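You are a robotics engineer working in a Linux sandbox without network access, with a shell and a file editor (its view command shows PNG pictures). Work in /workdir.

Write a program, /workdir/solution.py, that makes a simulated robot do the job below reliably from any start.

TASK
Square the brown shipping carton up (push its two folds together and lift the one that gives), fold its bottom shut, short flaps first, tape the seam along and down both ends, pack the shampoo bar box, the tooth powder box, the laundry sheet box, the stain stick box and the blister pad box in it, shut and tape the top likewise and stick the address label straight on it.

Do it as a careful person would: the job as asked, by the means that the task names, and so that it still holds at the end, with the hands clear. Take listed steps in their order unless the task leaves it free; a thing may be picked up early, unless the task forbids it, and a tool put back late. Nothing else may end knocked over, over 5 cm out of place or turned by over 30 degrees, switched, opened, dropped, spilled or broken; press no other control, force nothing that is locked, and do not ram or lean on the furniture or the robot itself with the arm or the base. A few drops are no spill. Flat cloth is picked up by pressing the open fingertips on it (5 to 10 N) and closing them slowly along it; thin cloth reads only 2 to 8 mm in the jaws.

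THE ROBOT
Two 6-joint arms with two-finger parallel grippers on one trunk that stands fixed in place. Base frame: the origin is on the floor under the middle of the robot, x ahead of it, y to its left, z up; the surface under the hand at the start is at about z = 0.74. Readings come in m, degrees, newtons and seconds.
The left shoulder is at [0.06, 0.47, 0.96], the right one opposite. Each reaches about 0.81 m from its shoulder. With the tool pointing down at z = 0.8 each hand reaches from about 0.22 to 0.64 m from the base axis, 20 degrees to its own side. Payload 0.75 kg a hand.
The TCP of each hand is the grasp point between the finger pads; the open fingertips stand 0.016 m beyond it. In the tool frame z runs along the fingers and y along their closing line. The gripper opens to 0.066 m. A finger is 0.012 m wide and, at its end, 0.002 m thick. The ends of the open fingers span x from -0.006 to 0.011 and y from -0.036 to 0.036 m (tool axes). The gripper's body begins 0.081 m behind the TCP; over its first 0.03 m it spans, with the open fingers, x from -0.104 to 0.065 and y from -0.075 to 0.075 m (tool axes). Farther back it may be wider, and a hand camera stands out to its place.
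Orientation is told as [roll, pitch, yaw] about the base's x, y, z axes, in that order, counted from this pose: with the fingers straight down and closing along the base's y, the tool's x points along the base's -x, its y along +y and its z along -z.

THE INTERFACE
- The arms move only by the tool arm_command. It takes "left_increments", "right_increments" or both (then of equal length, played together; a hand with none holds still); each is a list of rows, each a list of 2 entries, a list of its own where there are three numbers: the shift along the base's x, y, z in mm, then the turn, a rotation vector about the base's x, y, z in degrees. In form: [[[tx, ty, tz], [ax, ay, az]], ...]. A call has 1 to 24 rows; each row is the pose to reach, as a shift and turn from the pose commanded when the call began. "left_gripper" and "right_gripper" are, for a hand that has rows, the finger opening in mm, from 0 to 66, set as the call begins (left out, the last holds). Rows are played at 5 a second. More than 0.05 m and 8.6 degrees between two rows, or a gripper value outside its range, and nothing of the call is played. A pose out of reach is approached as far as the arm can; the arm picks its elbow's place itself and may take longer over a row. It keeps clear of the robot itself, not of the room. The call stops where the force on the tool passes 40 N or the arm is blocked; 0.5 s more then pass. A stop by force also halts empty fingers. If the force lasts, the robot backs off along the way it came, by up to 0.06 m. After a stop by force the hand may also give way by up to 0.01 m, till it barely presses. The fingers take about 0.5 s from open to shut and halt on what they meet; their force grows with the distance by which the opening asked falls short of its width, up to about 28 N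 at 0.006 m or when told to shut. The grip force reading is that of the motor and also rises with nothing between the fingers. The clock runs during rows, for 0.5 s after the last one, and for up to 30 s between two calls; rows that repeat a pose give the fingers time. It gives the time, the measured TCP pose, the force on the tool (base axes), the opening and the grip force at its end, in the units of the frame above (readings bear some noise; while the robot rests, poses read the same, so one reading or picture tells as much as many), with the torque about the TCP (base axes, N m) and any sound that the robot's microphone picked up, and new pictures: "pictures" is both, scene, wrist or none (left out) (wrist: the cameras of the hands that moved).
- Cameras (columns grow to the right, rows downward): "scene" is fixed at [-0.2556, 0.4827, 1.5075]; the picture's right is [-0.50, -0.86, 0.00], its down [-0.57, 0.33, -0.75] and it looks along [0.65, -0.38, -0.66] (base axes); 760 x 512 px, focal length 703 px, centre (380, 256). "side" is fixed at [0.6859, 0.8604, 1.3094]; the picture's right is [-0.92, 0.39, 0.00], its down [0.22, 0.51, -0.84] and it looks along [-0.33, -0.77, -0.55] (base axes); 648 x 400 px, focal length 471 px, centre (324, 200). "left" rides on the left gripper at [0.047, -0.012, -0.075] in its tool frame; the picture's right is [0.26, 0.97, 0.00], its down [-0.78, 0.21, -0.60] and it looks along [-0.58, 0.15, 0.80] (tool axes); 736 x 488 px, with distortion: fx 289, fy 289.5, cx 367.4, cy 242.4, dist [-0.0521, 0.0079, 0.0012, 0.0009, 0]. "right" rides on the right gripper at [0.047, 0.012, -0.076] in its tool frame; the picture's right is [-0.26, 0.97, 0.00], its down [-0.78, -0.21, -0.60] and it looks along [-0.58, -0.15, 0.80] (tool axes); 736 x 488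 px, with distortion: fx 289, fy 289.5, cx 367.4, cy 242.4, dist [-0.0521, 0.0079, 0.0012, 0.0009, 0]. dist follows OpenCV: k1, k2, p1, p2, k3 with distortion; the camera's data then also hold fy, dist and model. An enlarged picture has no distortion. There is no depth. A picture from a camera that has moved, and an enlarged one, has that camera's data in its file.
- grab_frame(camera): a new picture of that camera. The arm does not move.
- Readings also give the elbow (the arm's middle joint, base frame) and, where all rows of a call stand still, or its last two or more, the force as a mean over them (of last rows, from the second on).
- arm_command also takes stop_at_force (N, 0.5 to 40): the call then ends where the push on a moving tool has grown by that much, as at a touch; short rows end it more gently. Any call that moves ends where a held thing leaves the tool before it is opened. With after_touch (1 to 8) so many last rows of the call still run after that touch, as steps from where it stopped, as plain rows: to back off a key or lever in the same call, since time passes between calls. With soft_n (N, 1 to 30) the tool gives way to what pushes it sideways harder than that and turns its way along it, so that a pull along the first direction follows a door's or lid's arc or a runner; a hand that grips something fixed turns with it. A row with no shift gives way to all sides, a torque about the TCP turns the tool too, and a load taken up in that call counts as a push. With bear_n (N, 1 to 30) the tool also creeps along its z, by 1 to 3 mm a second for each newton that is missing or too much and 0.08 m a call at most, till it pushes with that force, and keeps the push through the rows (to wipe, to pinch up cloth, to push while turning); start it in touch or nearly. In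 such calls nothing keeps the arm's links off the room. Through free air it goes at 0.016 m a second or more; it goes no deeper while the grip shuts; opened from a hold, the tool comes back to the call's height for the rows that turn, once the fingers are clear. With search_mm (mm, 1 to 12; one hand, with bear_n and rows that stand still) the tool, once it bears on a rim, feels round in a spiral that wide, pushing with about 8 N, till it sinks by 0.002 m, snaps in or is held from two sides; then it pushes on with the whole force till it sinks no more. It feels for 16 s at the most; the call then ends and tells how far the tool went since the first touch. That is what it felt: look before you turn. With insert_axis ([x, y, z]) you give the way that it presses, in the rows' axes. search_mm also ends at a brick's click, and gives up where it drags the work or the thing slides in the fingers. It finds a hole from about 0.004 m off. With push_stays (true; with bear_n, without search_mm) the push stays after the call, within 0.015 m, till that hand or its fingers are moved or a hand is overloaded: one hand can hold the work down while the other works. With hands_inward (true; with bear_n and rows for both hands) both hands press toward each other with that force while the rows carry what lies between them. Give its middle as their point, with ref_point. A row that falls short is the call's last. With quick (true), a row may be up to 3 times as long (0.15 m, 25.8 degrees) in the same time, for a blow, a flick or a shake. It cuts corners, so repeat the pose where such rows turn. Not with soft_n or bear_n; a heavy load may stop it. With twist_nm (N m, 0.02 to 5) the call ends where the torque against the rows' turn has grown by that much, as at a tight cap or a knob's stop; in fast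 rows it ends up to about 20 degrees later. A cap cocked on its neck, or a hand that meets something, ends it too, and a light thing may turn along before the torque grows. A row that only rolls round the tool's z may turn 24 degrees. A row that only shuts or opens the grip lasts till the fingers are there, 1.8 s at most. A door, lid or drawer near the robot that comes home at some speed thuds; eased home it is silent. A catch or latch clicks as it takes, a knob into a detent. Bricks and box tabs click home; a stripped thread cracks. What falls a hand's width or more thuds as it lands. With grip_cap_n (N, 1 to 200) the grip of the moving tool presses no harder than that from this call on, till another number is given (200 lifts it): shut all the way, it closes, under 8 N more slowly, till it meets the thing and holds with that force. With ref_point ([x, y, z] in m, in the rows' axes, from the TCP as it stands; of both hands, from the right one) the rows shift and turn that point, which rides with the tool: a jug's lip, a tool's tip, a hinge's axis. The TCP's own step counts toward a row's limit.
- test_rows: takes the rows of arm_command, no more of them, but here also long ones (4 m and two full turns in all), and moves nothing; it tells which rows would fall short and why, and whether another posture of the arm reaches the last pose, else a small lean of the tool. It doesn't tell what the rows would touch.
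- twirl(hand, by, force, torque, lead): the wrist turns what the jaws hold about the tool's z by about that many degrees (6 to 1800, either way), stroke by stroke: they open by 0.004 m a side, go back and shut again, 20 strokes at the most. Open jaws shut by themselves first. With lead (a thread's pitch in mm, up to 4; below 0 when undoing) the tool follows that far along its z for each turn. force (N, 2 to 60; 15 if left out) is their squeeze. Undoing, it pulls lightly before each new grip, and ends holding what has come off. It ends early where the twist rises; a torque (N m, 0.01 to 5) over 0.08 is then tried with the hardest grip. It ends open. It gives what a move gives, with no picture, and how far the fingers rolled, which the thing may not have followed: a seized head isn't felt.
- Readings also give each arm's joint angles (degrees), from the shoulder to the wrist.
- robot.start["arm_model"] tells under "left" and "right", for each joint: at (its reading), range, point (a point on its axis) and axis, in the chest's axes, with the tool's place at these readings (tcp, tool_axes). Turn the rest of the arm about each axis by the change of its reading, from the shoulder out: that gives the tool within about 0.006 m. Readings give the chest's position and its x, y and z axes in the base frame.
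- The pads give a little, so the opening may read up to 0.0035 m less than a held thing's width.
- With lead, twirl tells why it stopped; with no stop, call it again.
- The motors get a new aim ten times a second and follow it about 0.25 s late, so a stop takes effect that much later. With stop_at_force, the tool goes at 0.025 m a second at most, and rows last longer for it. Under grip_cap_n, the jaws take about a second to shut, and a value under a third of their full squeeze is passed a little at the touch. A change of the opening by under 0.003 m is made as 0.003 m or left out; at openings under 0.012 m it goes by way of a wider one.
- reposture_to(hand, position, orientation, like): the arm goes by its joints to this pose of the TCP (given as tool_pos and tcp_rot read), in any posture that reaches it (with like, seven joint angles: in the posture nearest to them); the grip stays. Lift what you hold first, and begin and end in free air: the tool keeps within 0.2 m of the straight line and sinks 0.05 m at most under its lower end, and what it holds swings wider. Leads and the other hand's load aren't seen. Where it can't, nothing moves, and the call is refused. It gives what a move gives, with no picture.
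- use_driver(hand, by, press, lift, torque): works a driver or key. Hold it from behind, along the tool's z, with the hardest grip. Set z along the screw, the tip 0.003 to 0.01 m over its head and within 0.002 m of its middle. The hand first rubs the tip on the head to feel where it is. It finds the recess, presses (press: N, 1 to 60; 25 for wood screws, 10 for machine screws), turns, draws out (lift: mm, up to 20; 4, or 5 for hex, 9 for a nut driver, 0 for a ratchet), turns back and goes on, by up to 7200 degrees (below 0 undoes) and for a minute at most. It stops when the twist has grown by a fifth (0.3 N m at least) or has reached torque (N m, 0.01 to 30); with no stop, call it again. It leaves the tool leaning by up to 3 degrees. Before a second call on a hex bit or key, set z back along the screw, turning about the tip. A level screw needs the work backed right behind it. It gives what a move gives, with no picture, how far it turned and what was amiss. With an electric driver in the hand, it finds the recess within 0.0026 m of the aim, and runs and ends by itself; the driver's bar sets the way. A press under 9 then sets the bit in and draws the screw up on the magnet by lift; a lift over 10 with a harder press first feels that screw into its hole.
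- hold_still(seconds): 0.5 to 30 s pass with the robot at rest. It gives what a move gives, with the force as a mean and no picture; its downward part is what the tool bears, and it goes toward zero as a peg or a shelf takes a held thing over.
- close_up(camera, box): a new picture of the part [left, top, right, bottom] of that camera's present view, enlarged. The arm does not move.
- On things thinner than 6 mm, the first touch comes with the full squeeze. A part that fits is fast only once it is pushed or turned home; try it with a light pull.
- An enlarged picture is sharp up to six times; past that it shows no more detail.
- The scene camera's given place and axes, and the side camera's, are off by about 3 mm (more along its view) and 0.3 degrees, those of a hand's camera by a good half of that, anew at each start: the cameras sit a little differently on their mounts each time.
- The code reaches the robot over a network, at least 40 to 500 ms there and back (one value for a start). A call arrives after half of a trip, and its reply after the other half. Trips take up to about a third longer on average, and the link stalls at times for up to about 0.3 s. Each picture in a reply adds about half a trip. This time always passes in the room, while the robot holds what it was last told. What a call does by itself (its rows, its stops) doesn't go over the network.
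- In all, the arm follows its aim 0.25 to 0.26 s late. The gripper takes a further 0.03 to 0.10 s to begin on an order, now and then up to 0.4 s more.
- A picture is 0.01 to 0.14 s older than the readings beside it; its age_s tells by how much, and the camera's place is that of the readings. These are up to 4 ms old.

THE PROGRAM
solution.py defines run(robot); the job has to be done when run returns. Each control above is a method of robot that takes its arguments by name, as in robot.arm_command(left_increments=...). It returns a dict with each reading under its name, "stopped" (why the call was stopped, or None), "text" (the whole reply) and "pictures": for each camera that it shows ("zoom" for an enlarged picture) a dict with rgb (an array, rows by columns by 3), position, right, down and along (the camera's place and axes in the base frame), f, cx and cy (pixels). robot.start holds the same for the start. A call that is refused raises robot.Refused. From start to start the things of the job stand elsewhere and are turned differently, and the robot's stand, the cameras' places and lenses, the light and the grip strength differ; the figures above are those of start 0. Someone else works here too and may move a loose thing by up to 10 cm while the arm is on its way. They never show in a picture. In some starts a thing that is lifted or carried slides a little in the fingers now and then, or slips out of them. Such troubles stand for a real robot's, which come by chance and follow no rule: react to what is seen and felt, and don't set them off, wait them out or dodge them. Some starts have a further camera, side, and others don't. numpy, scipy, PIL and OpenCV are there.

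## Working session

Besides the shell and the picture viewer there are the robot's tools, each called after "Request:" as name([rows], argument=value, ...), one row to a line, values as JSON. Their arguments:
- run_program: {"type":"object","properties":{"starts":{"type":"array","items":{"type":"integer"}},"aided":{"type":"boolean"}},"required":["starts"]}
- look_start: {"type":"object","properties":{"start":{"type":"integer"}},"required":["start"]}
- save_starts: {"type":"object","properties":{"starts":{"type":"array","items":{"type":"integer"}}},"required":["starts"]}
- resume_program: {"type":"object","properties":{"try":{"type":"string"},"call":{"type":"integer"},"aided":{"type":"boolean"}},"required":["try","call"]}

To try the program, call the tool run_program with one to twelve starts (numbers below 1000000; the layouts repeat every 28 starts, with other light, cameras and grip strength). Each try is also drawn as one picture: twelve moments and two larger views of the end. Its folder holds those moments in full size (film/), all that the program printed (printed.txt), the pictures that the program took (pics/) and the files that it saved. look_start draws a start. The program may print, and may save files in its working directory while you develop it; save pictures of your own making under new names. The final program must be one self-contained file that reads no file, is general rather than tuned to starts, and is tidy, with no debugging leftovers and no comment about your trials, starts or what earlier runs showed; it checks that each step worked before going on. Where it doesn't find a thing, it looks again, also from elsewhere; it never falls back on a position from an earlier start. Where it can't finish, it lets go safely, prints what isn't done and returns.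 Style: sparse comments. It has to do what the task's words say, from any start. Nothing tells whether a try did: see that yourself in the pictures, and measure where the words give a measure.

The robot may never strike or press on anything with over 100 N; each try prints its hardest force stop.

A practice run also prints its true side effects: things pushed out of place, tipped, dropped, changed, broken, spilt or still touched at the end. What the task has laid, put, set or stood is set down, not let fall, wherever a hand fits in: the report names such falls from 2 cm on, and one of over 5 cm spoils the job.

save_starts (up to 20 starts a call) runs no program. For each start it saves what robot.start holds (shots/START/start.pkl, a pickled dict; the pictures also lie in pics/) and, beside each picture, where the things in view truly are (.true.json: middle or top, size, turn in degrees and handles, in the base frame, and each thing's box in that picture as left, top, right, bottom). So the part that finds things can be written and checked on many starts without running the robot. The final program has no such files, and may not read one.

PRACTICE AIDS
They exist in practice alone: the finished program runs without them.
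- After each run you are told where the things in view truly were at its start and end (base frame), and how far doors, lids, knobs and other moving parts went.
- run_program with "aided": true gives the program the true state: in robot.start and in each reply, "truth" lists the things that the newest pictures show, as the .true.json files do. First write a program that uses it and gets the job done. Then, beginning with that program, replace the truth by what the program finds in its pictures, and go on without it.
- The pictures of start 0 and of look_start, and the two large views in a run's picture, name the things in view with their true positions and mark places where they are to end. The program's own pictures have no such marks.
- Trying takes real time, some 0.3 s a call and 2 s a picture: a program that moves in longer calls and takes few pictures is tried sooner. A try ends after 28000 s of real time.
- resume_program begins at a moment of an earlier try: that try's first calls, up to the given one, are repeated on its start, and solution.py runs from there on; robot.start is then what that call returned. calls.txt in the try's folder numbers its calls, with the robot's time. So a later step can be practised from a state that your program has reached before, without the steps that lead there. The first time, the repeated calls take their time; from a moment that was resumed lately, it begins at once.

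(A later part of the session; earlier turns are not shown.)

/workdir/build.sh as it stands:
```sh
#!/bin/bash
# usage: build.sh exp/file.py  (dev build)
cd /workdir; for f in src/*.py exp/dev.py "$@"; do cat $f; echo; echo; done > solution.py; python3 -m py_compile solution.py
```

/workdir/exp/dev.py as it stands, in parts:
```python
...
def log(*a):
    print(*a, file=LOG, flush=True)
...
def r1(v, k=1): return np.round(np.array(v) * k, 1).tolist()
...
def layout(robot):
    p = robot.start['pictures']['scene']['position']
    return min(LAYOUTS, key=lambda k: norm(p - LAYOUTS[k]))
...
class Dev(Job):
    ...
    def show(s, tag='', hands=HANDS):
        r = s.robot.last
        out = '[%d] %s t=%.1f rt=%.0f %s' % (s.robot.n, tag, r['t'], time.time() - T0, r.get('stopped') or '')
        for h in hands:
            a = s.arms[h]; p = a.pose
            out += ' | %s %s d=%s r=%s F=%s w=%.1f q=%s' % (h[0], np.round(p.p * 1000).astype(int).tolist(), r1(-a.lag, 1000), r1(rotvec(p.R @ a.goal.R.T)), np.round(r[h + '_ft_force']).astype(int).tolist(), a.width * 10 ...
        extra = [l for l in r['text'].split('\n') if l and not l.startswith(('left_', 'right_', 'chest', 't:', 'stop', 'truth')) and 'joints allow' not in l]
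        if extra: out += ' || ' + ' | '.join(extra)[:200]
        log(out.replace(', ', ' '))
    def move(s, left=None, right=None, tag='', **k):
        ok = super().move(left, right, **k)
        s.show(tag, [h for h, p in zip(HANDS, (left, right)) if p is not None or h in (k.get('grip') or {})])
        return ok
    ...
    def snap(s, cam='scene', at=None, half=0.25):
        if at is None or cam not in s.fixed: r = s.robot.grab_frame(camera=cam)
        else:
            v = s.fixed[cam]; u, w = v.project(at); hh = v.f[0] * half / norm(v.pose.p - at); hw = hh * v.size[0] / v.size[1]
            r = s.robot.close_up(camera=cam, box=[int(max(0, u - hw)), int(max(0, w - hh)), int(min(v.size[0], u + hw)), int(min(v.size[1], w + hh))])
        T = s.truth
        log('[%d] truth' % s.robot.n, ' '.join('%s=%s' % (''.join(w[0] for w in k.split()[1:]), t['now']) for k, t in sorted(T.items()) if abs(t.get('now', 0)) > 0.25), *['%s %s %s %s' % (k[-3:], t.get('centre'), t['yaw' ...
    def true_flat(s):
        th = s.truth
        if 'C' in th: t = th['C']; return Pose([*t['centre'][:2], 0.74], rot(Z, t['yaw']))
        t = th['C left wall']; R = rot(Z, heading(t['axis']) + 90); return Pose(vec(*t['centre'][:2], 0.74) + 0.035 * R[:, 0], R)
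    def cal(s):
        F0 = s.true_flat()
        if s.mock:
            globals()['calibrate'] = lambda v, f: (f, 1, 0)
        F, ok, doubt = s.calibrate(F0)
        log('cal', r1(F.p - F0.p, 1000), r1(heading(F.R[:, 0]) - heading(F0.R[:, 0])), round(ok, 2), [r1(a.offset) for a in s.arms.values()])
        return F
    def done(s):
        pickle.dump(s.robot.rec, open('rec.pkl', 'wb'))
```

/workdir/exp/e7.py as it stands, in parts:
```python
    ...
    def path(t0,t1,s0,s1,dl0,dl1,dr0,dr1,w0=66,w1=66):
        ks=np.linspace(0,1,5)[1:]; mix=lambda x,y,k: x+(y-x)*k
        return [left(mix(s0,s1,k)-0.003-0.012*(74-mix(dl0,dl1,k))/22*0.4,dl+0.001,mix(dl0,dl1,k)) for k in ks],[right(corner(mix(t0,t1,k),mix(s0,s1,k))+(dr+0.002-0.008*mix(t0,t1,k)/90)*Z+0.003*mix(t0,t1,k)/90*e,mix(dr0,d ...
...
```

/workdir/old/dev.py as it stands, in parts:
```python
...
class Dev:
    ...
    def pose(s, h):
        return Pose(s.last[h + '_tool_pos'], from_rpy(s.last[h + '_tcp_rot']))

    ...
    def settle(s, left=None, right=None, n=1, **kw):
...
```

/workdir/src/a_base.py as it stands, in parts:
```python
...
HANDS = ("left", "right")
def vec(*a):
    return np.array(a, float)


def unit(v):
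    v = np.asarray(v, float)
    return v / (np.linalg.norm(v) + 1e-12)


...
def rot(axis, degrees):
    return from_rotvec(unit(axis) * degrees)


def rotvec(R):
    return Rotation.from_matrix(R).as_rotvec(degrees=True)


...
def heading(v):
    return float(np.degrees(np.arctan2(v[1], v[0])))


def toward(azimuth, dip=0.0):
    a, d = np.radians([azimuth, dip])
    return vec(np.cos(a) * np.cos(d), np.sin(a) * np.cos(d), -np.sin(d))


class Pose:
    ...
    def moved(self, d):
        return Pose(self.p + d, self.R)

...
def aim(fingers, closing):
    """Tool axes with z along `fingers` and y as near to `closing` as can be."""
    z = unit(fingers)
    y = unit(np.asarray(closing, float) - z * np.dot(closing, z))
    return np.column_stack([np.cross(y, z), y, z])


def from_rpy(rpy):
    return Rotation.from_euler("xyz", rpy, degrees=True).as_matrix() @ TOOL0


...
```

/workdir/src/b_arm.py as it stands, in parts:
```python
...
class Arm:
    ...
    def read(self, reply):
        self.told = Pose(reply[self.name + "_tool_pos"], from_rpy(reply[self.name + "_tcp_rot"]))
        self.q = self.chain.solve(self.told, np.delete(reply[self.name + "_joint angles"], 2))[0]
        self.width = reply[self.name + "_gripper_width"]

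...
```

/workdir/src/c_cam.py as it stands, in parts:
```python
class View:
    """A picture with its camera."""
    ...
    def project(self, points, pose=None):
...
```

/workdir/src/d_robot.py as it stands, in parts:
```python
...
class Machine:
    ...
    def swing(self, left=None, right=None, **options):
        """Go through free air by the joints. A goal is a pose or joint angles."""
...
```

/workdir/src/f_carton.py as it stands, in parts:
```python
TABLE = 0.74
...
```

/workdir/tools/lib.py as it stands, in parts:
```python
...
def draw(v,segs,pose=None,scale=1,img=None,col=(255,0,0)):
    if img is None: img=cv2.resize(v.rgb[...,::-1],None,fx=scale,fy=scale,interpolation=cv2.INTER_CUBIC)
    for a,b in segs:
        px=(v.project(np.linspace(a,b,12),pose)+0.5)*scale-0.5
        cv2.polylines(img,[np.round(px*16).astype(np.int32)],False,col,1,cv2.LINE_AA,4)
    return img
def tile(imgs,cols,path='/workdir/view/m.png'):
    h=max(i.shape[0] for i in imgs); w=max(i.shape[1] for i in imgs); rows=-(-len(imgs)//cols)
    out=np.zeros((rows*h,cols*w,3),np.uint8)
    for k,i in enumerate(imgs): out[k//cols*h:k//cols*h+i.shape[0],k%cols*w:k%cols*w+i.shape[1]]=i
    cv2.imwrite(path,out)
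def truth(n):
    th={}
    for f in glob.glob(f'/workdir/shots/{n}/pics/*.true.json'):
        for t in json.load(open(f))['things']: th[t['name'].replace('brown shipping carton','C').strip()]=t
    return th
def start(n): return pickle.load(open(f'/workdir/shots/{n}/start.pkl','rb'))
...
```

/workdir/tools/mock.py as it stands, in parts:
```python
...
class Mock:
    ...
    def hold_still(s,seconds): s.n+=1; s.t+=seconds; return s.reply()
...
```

View /workdir/view/m.png

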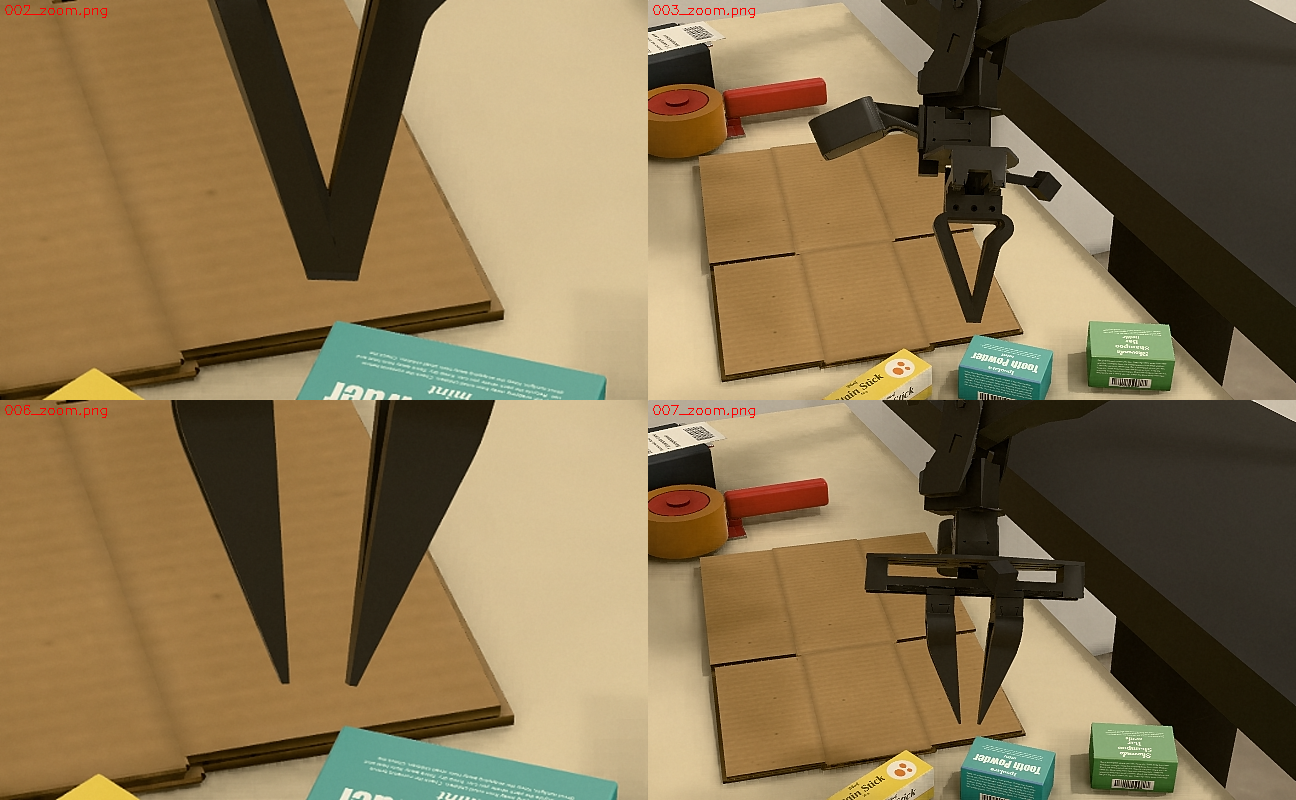

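```bash
cd /workdir; python3 - <<'E'
import sys; sys.path.insert(0,'tools')
from lib import *
imgs=[]
for n in (0,1,2):
  st=start(n)
  for h in HANDS:
    v=View(st['pictures'][h]); T=Pose(st[h+'_tool_pos'],from_rpy(st[h+'_tcp_rot']))
    segs=[]
    for s in (1,-1):
        y=s*0.033
        segs+=[(T@vec(-0.0025,y,0.016),T@vec(0.0075,y,0.016)),(T@vec(-0.0025,y,0.016),T@vec(-0.0025-0.012,y+s*0.002,0.016-0.04)),(T@vec(0.0075,y,0.016),T@vec(0.0075+0.012,y+s*0.002,0.016-0.04))]
    im=draw(v,segs,scale=2,col=(0,0,255))
    c=(v.project(T@vec(0,0,0.0))*2).astype(int)
    imgs.append(im[c[1]-130:c[1]+130,c[0]-320:c[0]+320])
tile(imgs,2)
E
```

```text
(no output)
```

View /workdir/view/m.png

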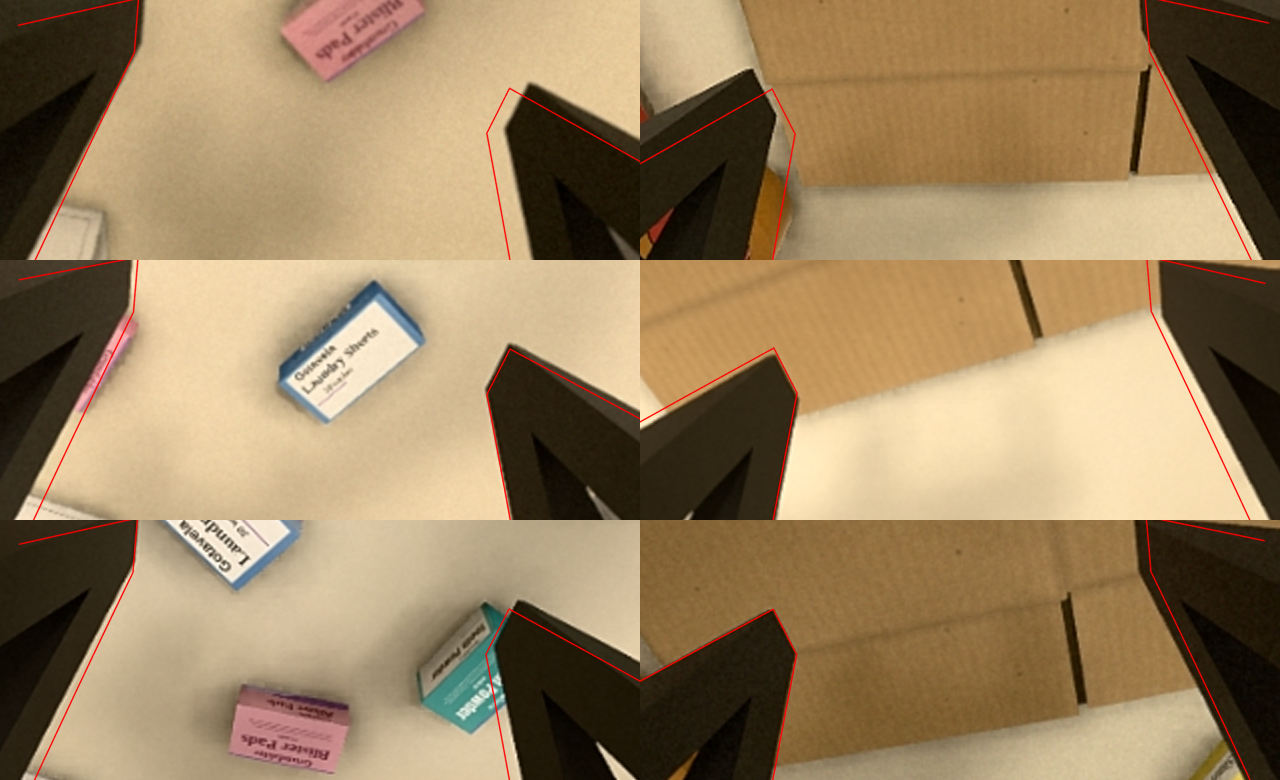

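```bash
cd /workdir; python3 - <<'E'
s=open('exp/dev.py').read()
s=s.replace("""        for h in hands:
            a = s.arms[h]; p = a.pose
            out += ' | %s %s d=%s r=%s F=%s w=%.1f q=%s' % (h[0], np.round(p.p * 1000).astype(int).tolist(), r1(-a.lag, 1000), r1(rotvec(p.R @ a.goal.R.T)), np.round(r[h + '_ft_force']).astype(int).tolist(), a.width * 1000, np.round(a.q).astype(int).tolist())
""","""        for h in hands:
            a = s.arms[h]; p = a.pose
            out += ' | %s %s d=%s r=%s F=%s w=%.1f q=%s' % (h[0], np.round(p.p * 1000).astype(int).tolist(), r1(-a.lag, 1000), r1(rotvec(p.R @ a.goal.R.T)), np.round(r[h + '_ft_force']).astype(int).tolist(), a.width * 1000, np.round(a.q).astype(int).tolist())
        out += ' # ' + s.state()
""")
s=s.replace("""h in (k.get('grip') or {})])""","""h in (k.get('grip') or {}) or h in (k.get('push') or {})])""")
i=s.index("        T = s.truth\n"); j=s.index("    def true_flat")
s=s[:i]+"""        log('[%d] picture' % s.robot.n, cam)
    def state(s):
        T = s.truth
        out = ' '.join('%s=%s' % (''.join(w[0] for w in k.split()[1:]), t['now']) for k, t in sorted(T.items()) if k.startswith('C ') and 'now' in t and k not in ('C back wall', 'C right wall') and abs(t['now']) > 0.45)
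        if 'C' in T: t = T['C']; out += ' C=%s/%d/%d' % (np.round(np.array(t['centre']) * 1000).astype(int).tolist(), t['yaw'], t.get('tilt', 0))
        return out
    @property
    def theta(s): return s.truth['C left wall']['now']
"""+s[j:]
open('exp/dev.py','w').write(s)
E
cat > tools/lg.sh <<'E'
#!/bin/bash
# lg.sh run start tail [width] [sed-extra]
cd /workdir; r=$(printf "runs/%03d_start%d" $1 $2); echo $r; tail -5 $r/printed.txt; grep -v '] picture' $r/log.txt | sed -e 's/stopped in row \([0-9]* (.\).*measured one/STOP \1/' -e 's/ r=\[[^]]*\]//g' -e 's/ w=[0-9.]* q=\[[^]]*\]//g' -e 's/ rt=[0-9]*//' -e 's/  */ /g' -e "${5:-s/xxx//}" | tail -${3:-30} | cut -c1-${4:-220}
E
cat > tools/st.sh <<'E'
#!/bin/bash
# st.sh run start tail : only tags and carton state
cd /workdir; r=$(printf "runs/%03d_start%d" $1 $2); echo $r; tail -5 $r/printed.txt; grep -v '] picture' $r/log.txt | sed -e 's/stopped in row \([0-9]* (.\).*measured one/STOP \1/' -e 's/ rt=[0-9]*//' -e 's/ | [lr] [^#]*//' -e 's/  */ /g' | tail -${3:-30} | cut -c1-${4:-160}
E
chmod +x tools/*.sh
cat > exp/e8.py <<'E'
def tip_at(p,R,x=0.0025,y=0): return Pose(p-R@vec(x,y,0.016),R)
def opening(d,F,heights,top):
    L,Rt=d.left,d.right; e,a=F.R[:,0],F.R[:,1]
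    def tool(dirn,dip):
        R=aim(toward(heading(dirn),dip),a)
        return R if R[:,0]@e>0 else R@rot(Z,180)
    look=lambda: d.snap('scene',F@vec(0.05,0,0.07),0.22)
    left=lambda s,h,dip=66: tip_at(F@vec(-0.12+s,0,h),tool(e,dip),0.0075)
    right=lambda p,dip=66: tip_at(p,tool(-e,dip),-0.0025)
    corner=lambda th,s=0: F@vec(0.12+s+0.17*np.cos(np.radians(th)),0,0.0035+0.17*np.sin(np.radians(th)))
    drag=lambda u,h: right(F@vec(u,0,h),85)
    d.swing(left(-0.07,0.12),drag(0.24,0.08))
    d.move(right=drag(0.24,0.014),speed=0.1)
    d.move(right=drag(0.24,0.011),push={'right':-5*Z},speed=0.03,tag='press')
    d.move(right=drag(0.195,0.011),speed=0.05,tag='drag')
    d.move(right=drag(0.195,0.05),push={'right':0},speed=0.1)
    if not d.mock:
        off=d.F0.p-F.p; F=d.true_flat().moved(-off); e,a=F.R[:,0],F.R[:,1]
    d.move([left(-0.012,0.06),left(-0.012,0.012)],[right(corner(0,0.008)+0.045*Z),right(corner(0,0.008)+0.012*Z)],speed=0.1)
    d.move(left(-0.012,0.001),right(corner(0,0.008)-0.0025*Z),speed=0.02,tag='touch')
    dl=(L.pose@vec(-0.0025,0,0.016))[2]-TABLE; dr=(Rt.pose@vec(0.0075,0,0.016))[2]-TABLE; log('dz',r1([dl,dr],1000))
    dl=max(dl,-0.002); dr=np.clip(dr,-0.003,0.003)
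    for h in heights:
        d.move(left(-0.012,dl+0.0055),right(corner(0,0.008)+(dr+h-0.0035)*Z),speed=0.03); d.settle(L,Rt,within=0.0005)
        d.move(left(-0.001,dl+0.0045),right(corner(0,0.0)+(dr+h-0.0035)*Z),speed=0.02,tag='in %.1f'%(h*1000))
        d.move(push={'left':3*e-2*Z,'right':-3*e},tag='p3')
        log('heights',r1([(L.pose@vec(0.0075,0,0.016))[2]-TABLE-dl,(Rt.pose@vec(-0.0025,0,0.016))[2]-TABLE-dr],1000))
        d.move(right=Rt.goal.moved(0.022*Z),speed=0.04,tag='lift')
        for f in (6,9,12,15):
            if d.theta>5: break
            d.move(push={'left':f*e-2*Z,'right':-f*e},tag='p%d'%f)
        look()
        if d.theta>5 or d.mock: break
        d.move(right=Rt.goal.moved(-0.02*Z),push={'left':0,'right':0},speed=0.03,tag='down')
    else: return
    s0=(L.pose@vec(0.0075,0,0.016)-F@vec(-0.12,0,0))@e
    s1=float(np.clip((corner(90)[1]+0.10)/-e[1],0.02,0.15))
    def path(t0,t1,f):
        ts=np.linspace(t0,t1,5)[1:]; s=lambda t: s0+(s1-s0)*np.clip((t-25)/50,0,1)
        dg=unit(corner(t1)-F@vec(-0.12,0,0))
        d.move([left(s(t),dl+0.0048,66-8*np.clip((t-40)/35,0,1)) for t in ts],[right(corner(t,s(t))+dr*Z,66-8*np.clip((t-30)/45,0,1)) for t in ts],push={'left':f*dg*vec(1,1,0),'right':-f*dg},speed=0.06,tag='%d'%t1)
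    path(11,30,3); path(30,55,2.5); path(55,78,2.5); look()
    hold=lambda th: right(corner(th,s1)+dr*Z,58)
    d.move(right=hold(79),push={'right':-1.5*e-4*Z},tag='press')
    d.move(left=L.goal.moved(-0.03*e+0.01*Z),push={'left':0},speed=0.04,tag='left off')
    d.move(left=L.goal.moved(-0.12*e+0.15*Z),speed=0.12); look()
    last=79
    for t in sorted({90,min(105,top),min(120,top),top}):
        d.move(right=[hold(x) for x in np.linspace(last,t,4)[1:]],push={'right':-0.5*e-3*Z},speed=0.05,tag='%d'%t); last=t
    look()
    for k in range(8):
        t=last-14
        d.move(right=[hold(x).moved(0.002*Z) for x in np.linspace(last,t,4)[1:]],push={'right':0},speed=0.05,tag='back %d'%t); last=t
        if t<40 or d.theta>t+15: break
    d.move(right=Rt.goal.moved(0.04*e),speed=0.04,tag='off')
    d.move(right=Rt.goal.moved(0.02*e+0.08*Z),speed=0.08,tag='off'); look()
    d.robot.hold_still(seconds=3); d.show('end',[])
def run(robot):
    d=Dev(robot); n=layout(robot); log(time.strftime('%H:%M:%S'),n)
    try:
        d.F0=d.true_flat(); F=d.cal()
        opening(d,F,*{9:((0.0094,0.008,0.011),90),12:((0.008,0.011,0.0094),110),15:((0.011,0.0094,0.008),130),21:((0.0094,0.011,0.008),150)}[n])
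    finally: d.done()
E
./build.sh exp/e8.py; python3 tools/mock.py 9 12 15 21
```

```text
start 9 calls 50 t 73
start 12 calls 54 t 80
call 18 row 4 right ['limit -5 q=[ 51.  75.  17.   3.  84. -40.]']
call 19 row 0 right ['limit -4 q=[ 51.  74.  11.   3.  88. -40.]']
call 20 row 0 right ['jump [ 51.  71.  11.   3.  90. -39.]->[ 49.  57.  40.   6.  73. -43.]']
start 15 calls 56 t 85
start 21 calls 57 t 87
```

```bash
cd /workdir; sed -i 's/15:((0.011/5:((0.011/' exp/e8.py; ./build.sh exp/e8.py; python3 tools/mock.py 5
```

```text
start 5 calls 56 t 85
```

Request:
run_program(starts=[9,12,5,21], aided=true)

```text
start 9: the program ran to its end; ended at 76 s after 57 calls; force stops 0; side effects: wj carton back is still touched; picture: runs/017_start9/film.png
truly, at the start (base frame, m): brown shipping carton middle [0.447, 0.091, 0.742], turned -94.0 degrees; shampoo bar box middle [0.374, 0.376, 0.757], turned -178.0 degrees; brown shipping carton inside top [0.402, 0.095, 0.828], turned -94.0 degrees; tooth powder box middle [0.51, 0.356, 0.758], turned -23.0 degrees; laundry sheet box middle [0.598, 0.466, 0.755], turned 5.0 degrees; stain stick box middle [0.545, 0.561, 0.756], turned -170.0 degrees; blister pad box middle [0.732, 0.308, 0.753], turned -6.0 degrees; address label middle [0.538, -0.456, 0.815], turned -97.0 degrees; brown shipping carton back bottom flap middle [0.34, -0.071, 0.752], turned to 0.0 degrees (shut 90.0, open 0.0); brown shipping carton right bottom flap middle [0.341, -0.106, 0.745], turned to -0.0 degrees (shut 90.0, open 0.0); brown shipping carton front bottom flap middle [0.353, 0.098, 0.742], turned to 0.0 degrees (shut 90.0, open 0.0); brown shipping carton back wall middle [0.434, -0.078, 0.752], turned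 to 178.0 degrees (shut 90.0, open 0.0); brown shipping carton left bottom flap middle [0.36, 0.133, 0.749], turned to 0.0 degrees (shut 90.0, open 0.0); brown shipping carton left wall middle [0.449, 0.126, 0.749], turned to 2.0 degrees (shut 90.0, open 0.0); brown shipping carton back top flap middle [0.527, -0.085, 0.752], turned to 0.0 degrees (shut 90.0, open 0.0); brown shipping carton front top flap middle [0.54, 0.084, 0.742], turned to 0.0 degrees (shut 90.0, open 0.0)
truly, at the end (base frame, m): brown shipping carton middle [0.459, 0.072, 0.746], turned -96.0 degrees; shampoo bar box middle [0.374, 0.376, 0.757], turned -178.0 degrees; brown shipping carton inside top [0.414, 0.073, 0.833], turned -96.0 degrees; tooth powder box middle [0.51, 0.356, 0.758], turned -23.0 degrees; laundry sheet box middle [0.598, 0.466, 0.755], turned 5.0 degrees; stain stick box middle [0.545, 0.561, 0.756], turned -170.0 degrees; blister pad box middle [0.732, 0.308, 0.753], turned -6.0 degrees; address label middle [0.538, -0.456, 0.815], turned -97.0 degrees; brown shipping carton right wall middle [0.439, -0.132, 0.742], turned to 2.0 degrees (shut 90.0, open 0.0); brown shipping carton back wall middle [0.442, -0.097, 0.75], turned to 178.0 degrees (shut 90.0, open 0.0); brown shipping carton right bottom flap middle [0.349, -0.123, 0.742], turned to 0.0 degrees (shut 90.0, open 0.0); brown shipping carton back bottom flap middle [0.349, -0.088, 0.75], turned to 0.0 degrees (shut 90.0, open 0.0); brown shipping carton right top flap middle [0.528, -0.141, 0.742], turned to 0.0 degrees (shut 90.0, open 0.0); brown shipping carton back top flap middle [0.535, -0.107, 0.75], turned to -0.1 degrees (shut 90.0, open 0.0); brown shipping carton left wall middle [0.462, 0.107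, 0.754], turned to 2.0 degrees (shut 90.0, open 0.0); brown shipping carton left bottom flap middle [0.373, 0.116, 0.754], turned to 0.0 degrees (shut 90.0, open 0.0)
truly, parts that move: brown shipping carton back bottom flap turns from 90 (shut) to 0 (open) degrees: 0 at the start, 0 to 0 on the way, 0 at the end; brown shipping carton right bottom flap turns from 90 (shut) to 0 (open) degrees: -0 at the start, -0 to -0 on the way, 0 at the end; brown shipping carton front bottom flap turns from 90 (shut) to 0 (open) degrees: 0 at the start, 0 to 0 on the way, 0 at the end; brown shipping carton back wall turns from 90 (shut) to 0 (open) degrees: 178 at the start, 178 to 178 on the way, 178 at the end; brown shipping carton left bottom flap turns from 90 (shut) to 0 (open) degrees: 0 at the start, 0 to 0 on the way, 0 at the end; brown shipping carton left wall turns from 90 (shut) to 0 (open) degrees: 2 at the start, 2 to 2 on the way, 2 at the end; brown shipping carton back top flap turns from 90 (shut) to 0 (open) degrees: 0 at the start, -0.1 to 0 on the way, -0.1 at the end; brown shipping carton front top flap turns from 90 (shut) to 0 (open) degrees: 0 at the start, 0 to 0 on the way, 0 at the end

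start 12: the program ran to its end; ended at 74 s after 57 calls; force stops 0; side effects: none; picture: runs/017_start12/film.png
truly, at the start (base frame, m): brown shipping carton middle [0.463, 0.098, 0.742], turned -92.0 degrees; shampoo bar box middle [0.571, 0.346, 0.757], turned -37.0 degrees; brown shipping carton inside top [0.418, 0.1, 0.828], turned -92.0 degrees; tooth powder box middle [0.416, 0.4, 0.758], turned -170.0 degrees; laundry sheet box middle [0.71, 0.352, 0.755], turned 110.0 degrees; stain stick box middle [0.655, 0.18, 0.756], turned 49.0 degrees; blister pad box middle [0.606, 0.454, 0.753], turned -45.0 degrees; address label middle [0.613, -0.43, 0.815], turned -90.0 degrees; brown shipping carton back bottom flap middle [0.362, -0.068, 0.752], turned to 0.0 degrees (shut 90.0, open 0.0); brown shipping carton back wall middle [0.456, -0.072, 0.752], turned to 178.0 degrees (shut 90.0, open 0.0); brown shipping carton front bottom flap middle [0.369, 0.102, 0.742], turned to 0.0 degrees (shut 90.0, open 0.0); brown shipping carton left bottom flap middle [0.375, 0.137, 0.749], turned to 0.0 degrees (shut 90.0, open 0.0); brown shipping carton back top flap middle [0.55, -0.076, 0.752], turned to 0.0 degrees (shut 90.0, open 0.0); brown shipping carton left wall middle [0.464, 0.133, 0.749], turned to 2.0 degrees (shut 90.0, open 0.0); brown shipping carton front top flap middle [0.557, 0.094, 0.742], turned to 0.0 degrees (shut 90.0, open 0.0); brown shipping carton left top flap middle [0.554, 0.129, 0.749], turned to 0.0 degrees (shut 90.0, open 0.0)
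truly, at the end (base frame, m): brown shipping carton middle [0.457, 0.064, 0.742], turned -92.0 degrees; shampoo bar box middle [0.571, 0.346, 0.757], turned -37.0 degrees; brown shipping carton inside top [0.412, 0.066, 0.828], turned -92.0 degrees; tooth powder box middle [0.416, 0.4, 0.758], turned -170.0 degrees; laundry sheet box middle [0.71, 0.352, 0.755], turned 110.0 degrees; stain stick box middle [0.655, 0.18, 0.756], turned 49.0 degrees; blister pad box middle [0.606, 0.454, 0.753], turned -45.0 degrees; address label middle [0.613, -0.43, 0.815], turned -90.0 degrees; brown shipping carton right wall middle [0.451, -0.141, 0.745], turned to 2.0 degrees (shut 90.0, open 0.0); brown shipping carton right top flap middle [0.541, -0.143, 0.745], turned to 0.0 degrees (shut 90.0, open 0.0); brown shipping carton back wall middle [0.452, -0.105, 0.752], turned to 178.0 degrees (shut 90.0, open 0.0); red tape gun middle [0.521, -0.299, 0.769], turned 7.0 degrees; brown shipping carton back top flap middle [0.546, -0.108, 0.752], turned to 0.0 degrees (shut 90.0, open 0.0); brown shipping carton right bottom flap middle [0.362, -0.138, 0.745], turned to 0.0 degrees (shut 90.0, open 0.0); brown shipping carton left wall middle [0.458, 0.1, 0.749], turned to 2.0 degrees (shut 90.0, open 0.0); brown shipping carton back bottom flap middle [0.359, -0.103, 0.752], turned to 0.0 degrees (shut 90.0, open 0.0)
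truly, parts that move: brown shipping carton back bottom flap turns from 90 (shut) to 0 (open) degrees: 0 at the start, 0 to 0 on the way, 0 at the end; brown shipping carton back wall turns from 90 (shut) to 0 (open) degrees: 178 at the start, 178 to 178 on the way, 178 at the end; brown shipping carton front bottom flap turns from 90 (shut) to 0 (open) degrees: 0 at the start, 0 to 0 on the way, 0 at the end; brown shipping carton left bottom flap turns from 90 (shut) to 0 (open) degrees: 0 at the start, 0 to 0 on the way, 0 at the end; brown shipping carton back top flap turns from 90 (shut) to 0 (open) degrees: 0 at the start, 0 to 0 on the way, 0 at the end; brown shipping carton left wall turns from 90 (shut) to 0 (open) degrees: 2 at the start, 2 to 2 on the way, 2 at the end; brown shipping carton front top flap turns from 90 (shut) to 0 (open) degrees: 0 at the start, 0 to 0 on the way, 0 at the end; brown shipping carton left top flap turns from 90 (shut) to 0 (open) degrees: 0 at the start, 0 to 0 on the way, 0 at the end

start 5: the program ran to its end; ended at 77 s after 57 calls; force stops 0; side effects: wj carton back is still touched; picture: runs/017_start5/film.png
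truly, at the start (base frame, m): brown shipping carton middle [0.361, 0.037, 0.742], turned -93.0 degrees; shampoo bar box middle [0.392, 0.432, 0.757], turned -22.0 degrees; brown shipping carton inside top [0.316, 0.04, 0.828], turned -93.0 degrees; tooth powder box middle [0.272, 0.453, 0.758], turned 14.0 degrees; laundry sheet box middle [0.365, 0.311, 0.755], turned 123.0 degrees; stain stick box middle [0.636, 0.083, 0.756], turned 31.0 degrees; blister pad box middle [0.552, 0.203, 0.753], turned -8.0 degrees; address label middle [0.627, -0.489, 0.815], turned -102.0 degrees; brown shipping carton left wall middle [0.363, 0.072, 0.749], turned to 2.0 degrees (shut 90.0, open 0.0); brown shipping carton left top flap middle [0.452, 0.067, 0.749], turned to 0.0 degrees (shut 90.0, open 0.0); brown shipping carton left bottom flap middle [0.273, 0.077, 0.749], turned to 0.0 degrees (shut 90.0, open 0.0); brown shipping carton back bottom flap middle [0.257, -0.127, 0.752], turned to 0.0 degrees (shut 90.0, open 0.0); brown shipping carton back wall middle [0.351, -0.132, 0.752], turned to 178.0 degrees (shut 90.0, open 0.0); brown shipping carton front top flap middle [0.454, 0.032, 0.742], turned to 0.0 degrees (shut 90.0, open 0.0); brown shipping carton front bottom flap middle [0.267, 0.043, 0.742], turned to 0.0 degrees (shut 90.0, open 0.0); brown shipping carton back top flap middle [0.444, -0.138, 0.752], turned to 0.0 degrees (shut 90.0, open 0.0)
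truly, at the end (base frame, m): brown shipping carton middle [0.376, 0.045, 0.746], turned -97.0 degrees; shampoo bar box middle [0.392, 0.432, 0.757], turned -22.0 degrees; brown shipping carton inside top [0.331, 0.047, 0.833], turned -97.0 degrees; tooth powder box middle [0.272, 0.453, 0.758], turned 14.0 degrees; laundry sheet box middle [0.365, 0.311, 0.755], turned 123.0 degrees; stain stick box middle [0.636, 0.083, 0.756], turned 31.0 degrees; blister pad box middle [0.552, 0.203, 0.753], turned -8.0 degrees; address label middle [0.627, -0.489, 0.815], turned -102.0 degrees; brown shipping carton right wall middle [0.352, -0.159, 0.742], turned to 2.0 degrees (shut 90.0, open 0.0); brown shipping carton back wall middle [0.356, -0.124, 0.75], turned to 178.0 degrees (shut 90.0, open 0.0); brown shipping carton right bottom flap middle [0.263, -0.149, 0.742], turned to 0.0 degrees (shut 90.0, open 0.0); brown shipping carton right top flap middle [0.442, -0.169, 0.742], turned to 0.0 degrees (shut 90.0, open 0.0); brown shipping carton left wall middle [0.38, 0.079, 0.754], turned to 2.0 degrees (shut 90.0, open 0.0); red tape gun middle [0.41, -0.332, 0.769], turned 10.0 degrees; brown shipping carton back bottom flap middle [0.263, -0.113, 0.75], turned to 0.0 degrees (shut 90.0, open 0.0); brown shipping carton back top flap middle [0.449, -0.135, 0.75], turned to 0.0 degrees (shut 90.0, open 0.0)
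truly, parts that move: brown shipping carton left wall turns from 90 (shut) to 0 (open) degrees: 2 at the start, 2 to 2 on the way, 2 at the end; brown shipping carton left top flap turns from 90 (shut) to 0 (open) degrees: 0 at the start, 0 to 0 on the way, 0 at the end; brown shipping carton left bottom flap turns from 90 (shut) to 0 (open) degrees: 0 at the start, 0 to 0 on the way, 0 at the end; brown shipping carton back bottom flap turns from 90 (shut) to 0 (open) degrees: 0 at the start, 0 to 0 on the way, 0 at the end; brown shipping carton back wall turns from 90 (shut) to 0 (open) degrees: 178 at the start, 178 to 178 on the way, 178 at the end; brown shipping carton front top flap turns from 90 (shut) to 0 (open) degrees: 0 at the start, 0 to 0 on the way, 0 at the end; brown shipping carton front bottom flap turns from 90 (shut) to 0 (open) degrees: 0 at the start, 0 to 0 on the way, 0 at the end; brown shipping carton back top flap turns from 90 (shut) to 0 (open) degrees: 0 at the start, 0 to 0 on the way, 0 at the end

start 21: the program ran to its end; ended at 82 s after 57 calls; force stops 0; side effects: wj carton back is still touched; wj carton back bottom is still touched; picture: runs/017_start21/film.png
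truly, at the start (base frame, m): brown shipping carton middle [0.431, 0.182, 0.742], turned -86.0 degrees; shampoo bar box middle [0.391, 0.42, 0.757], turned -93.0 degrees; brown shipping carton inside top [0.386, 0.179, 0.828], turned -86.0 degrees; tooth powder box middle [0.41, 0.576, 0.758], turned -131.0 degrees; laundry sheet box middle [0.574, 0.414, 0.755], turned -89.0 degrees; stain stick box middle [0.691, 0.47, 0.756], turned -165.0 degrees; blister pad box middle [0.696, 0.264, 0.753], turned 68.0 degrees; address label middle [0.635, -0.369, 0.815], turned -74.0 degrees; brown shipping carton left bottom flap middle [0.338, 0.211, 0.749], turned to 0.0 degrees (shut 90.0, open 0.0); brown shipping carton left wall middle [0.428, 0.217, 0.749], turned to 2.0 degrees (shut 90.0, open 0.0); brown shipping carton front bottom flap middle [0.337, 0.175, 0.742], turned to 0.0 degrees (shut 90.0, open 0.0); brown shipping carton back bottom flap middle [0.349, 0.006, 0.752], turned to 0.0 degrees (shut 90.0, open 0.0); brown shipping carton left top flap middle [0.518, 0.223, 0.749], turned to 0.0 degrees (shut 90.0, open 0.0); brown shipping carton front top flap middle [0.524, 0.188, 0.742], turned to 0.0 degrees (shut 90.0, open 0.0); brown shipping carton back wall middle [0.442, 0.012, 0.752], turned to 178.0 degrees (shut 90.0, open 0.0); brown shipping carton back top flap middle [0.536, 0.019, 0.752], turned to 0.0 degrees (shut 90.0, open 0.0)
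truly, at the end (base frame, m): brown shipping carton middle [0.445, 0.165, 0.746], turned -85.0 degrees; shampoo bar box middle [0.392, 0.426, 0.757], turned -92.0 degrees; brown shipping carton inside top [0.401, 0.159, 0.833], turned -85.0 degrees; tooth powder box middle [0.41, 0.576, 0.758], turned -131.0 degrees; laundry sheet box middle [0.574, 0.414, 0.755], turned -89.0 degrees; stain stick box middle [0.691, 0.47, 0.756], turned -165.0 degrees; blister pad box middle [0.696, 0.264, 0.753], turned 68.0 degrees; address label middle [0.635, -0.369, 0.815], turned -74.0 degrees; brown shipping carton right wall middle [0.462, -0.039, 0.742], turned to 2.0 degrees (shut 90.0, open 0.0); brown shipping carton back wall middle [0.459, -0.004, 0.75], turned to 178.0 degrees (shut 90.0, open 0.0); brown shipping carton back bottom flap middle [0.366, -0.012, 0.75], turned to 0.4 degrees (shut 90.0, open 0.0); brown shipping carton back top flap middle [0.553, 0.004, 0.75], turned to 0.0 degrees (shut 90.0, open 0.0); brown shipping carton left wall middle [0.442, 0.2, 0.754], turned to 2.0 degrees (shut 90.0, open 0.0); red tape gun middle [0.525, -0.179, 0.769], turned 5.0 degrees; brown shipping carton left top flap middle [0.532, 0.208, 0.754], turned to 0.0 degrees (shut 90.0, open 0.0); brown shipping carton left bottom flap middle [0.352, 0.193, 0.754], turned to 0.0 degrees (shut 90.0, open 0.0)
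truly, parts that move: brown shipping carton left bottom flap turns from 90 (shut) to 0 (open) degrees: 0 at the start, 0 to 0 on the way, 0 at the end; brown shipping carton left wall turns from 90 (shut) to 0 (open) degrees: 2 at the start, 2 to 2 on the way, 2 at the end; brown shipping carton front bottom flap turns from 90 (shut) to 0 (open) degrees: 0 at the start, 0 to 0 on the way, 0 at the end; brown shipping carton back bottom flap turns from 90 (shut) to 0 (open) degrees: 0 at the start, 0 to 0.4 on the way, 0.4 at the end; brown shipping carton left top flap turns from 90 (shut) to 0 (open) degrees: 0 at the start, 0 to 0 on the way, 0 at the end; brown shipping carton front top flap turns from 90 (shut) to 0 (open) degrees: 0 at the start, 0 to 0 on the way, 0 at the end; brown shipping carton back wall turns from 90 (shut) to 0 (open) degrees: 178 at the start, 178 to 178 on the way, 178 at the end; brown shipping carton back top flap turns from 90 (shut) to 0 (open) degrees: 0 at the start, 0 to 0 on the way, 0 at the end
```

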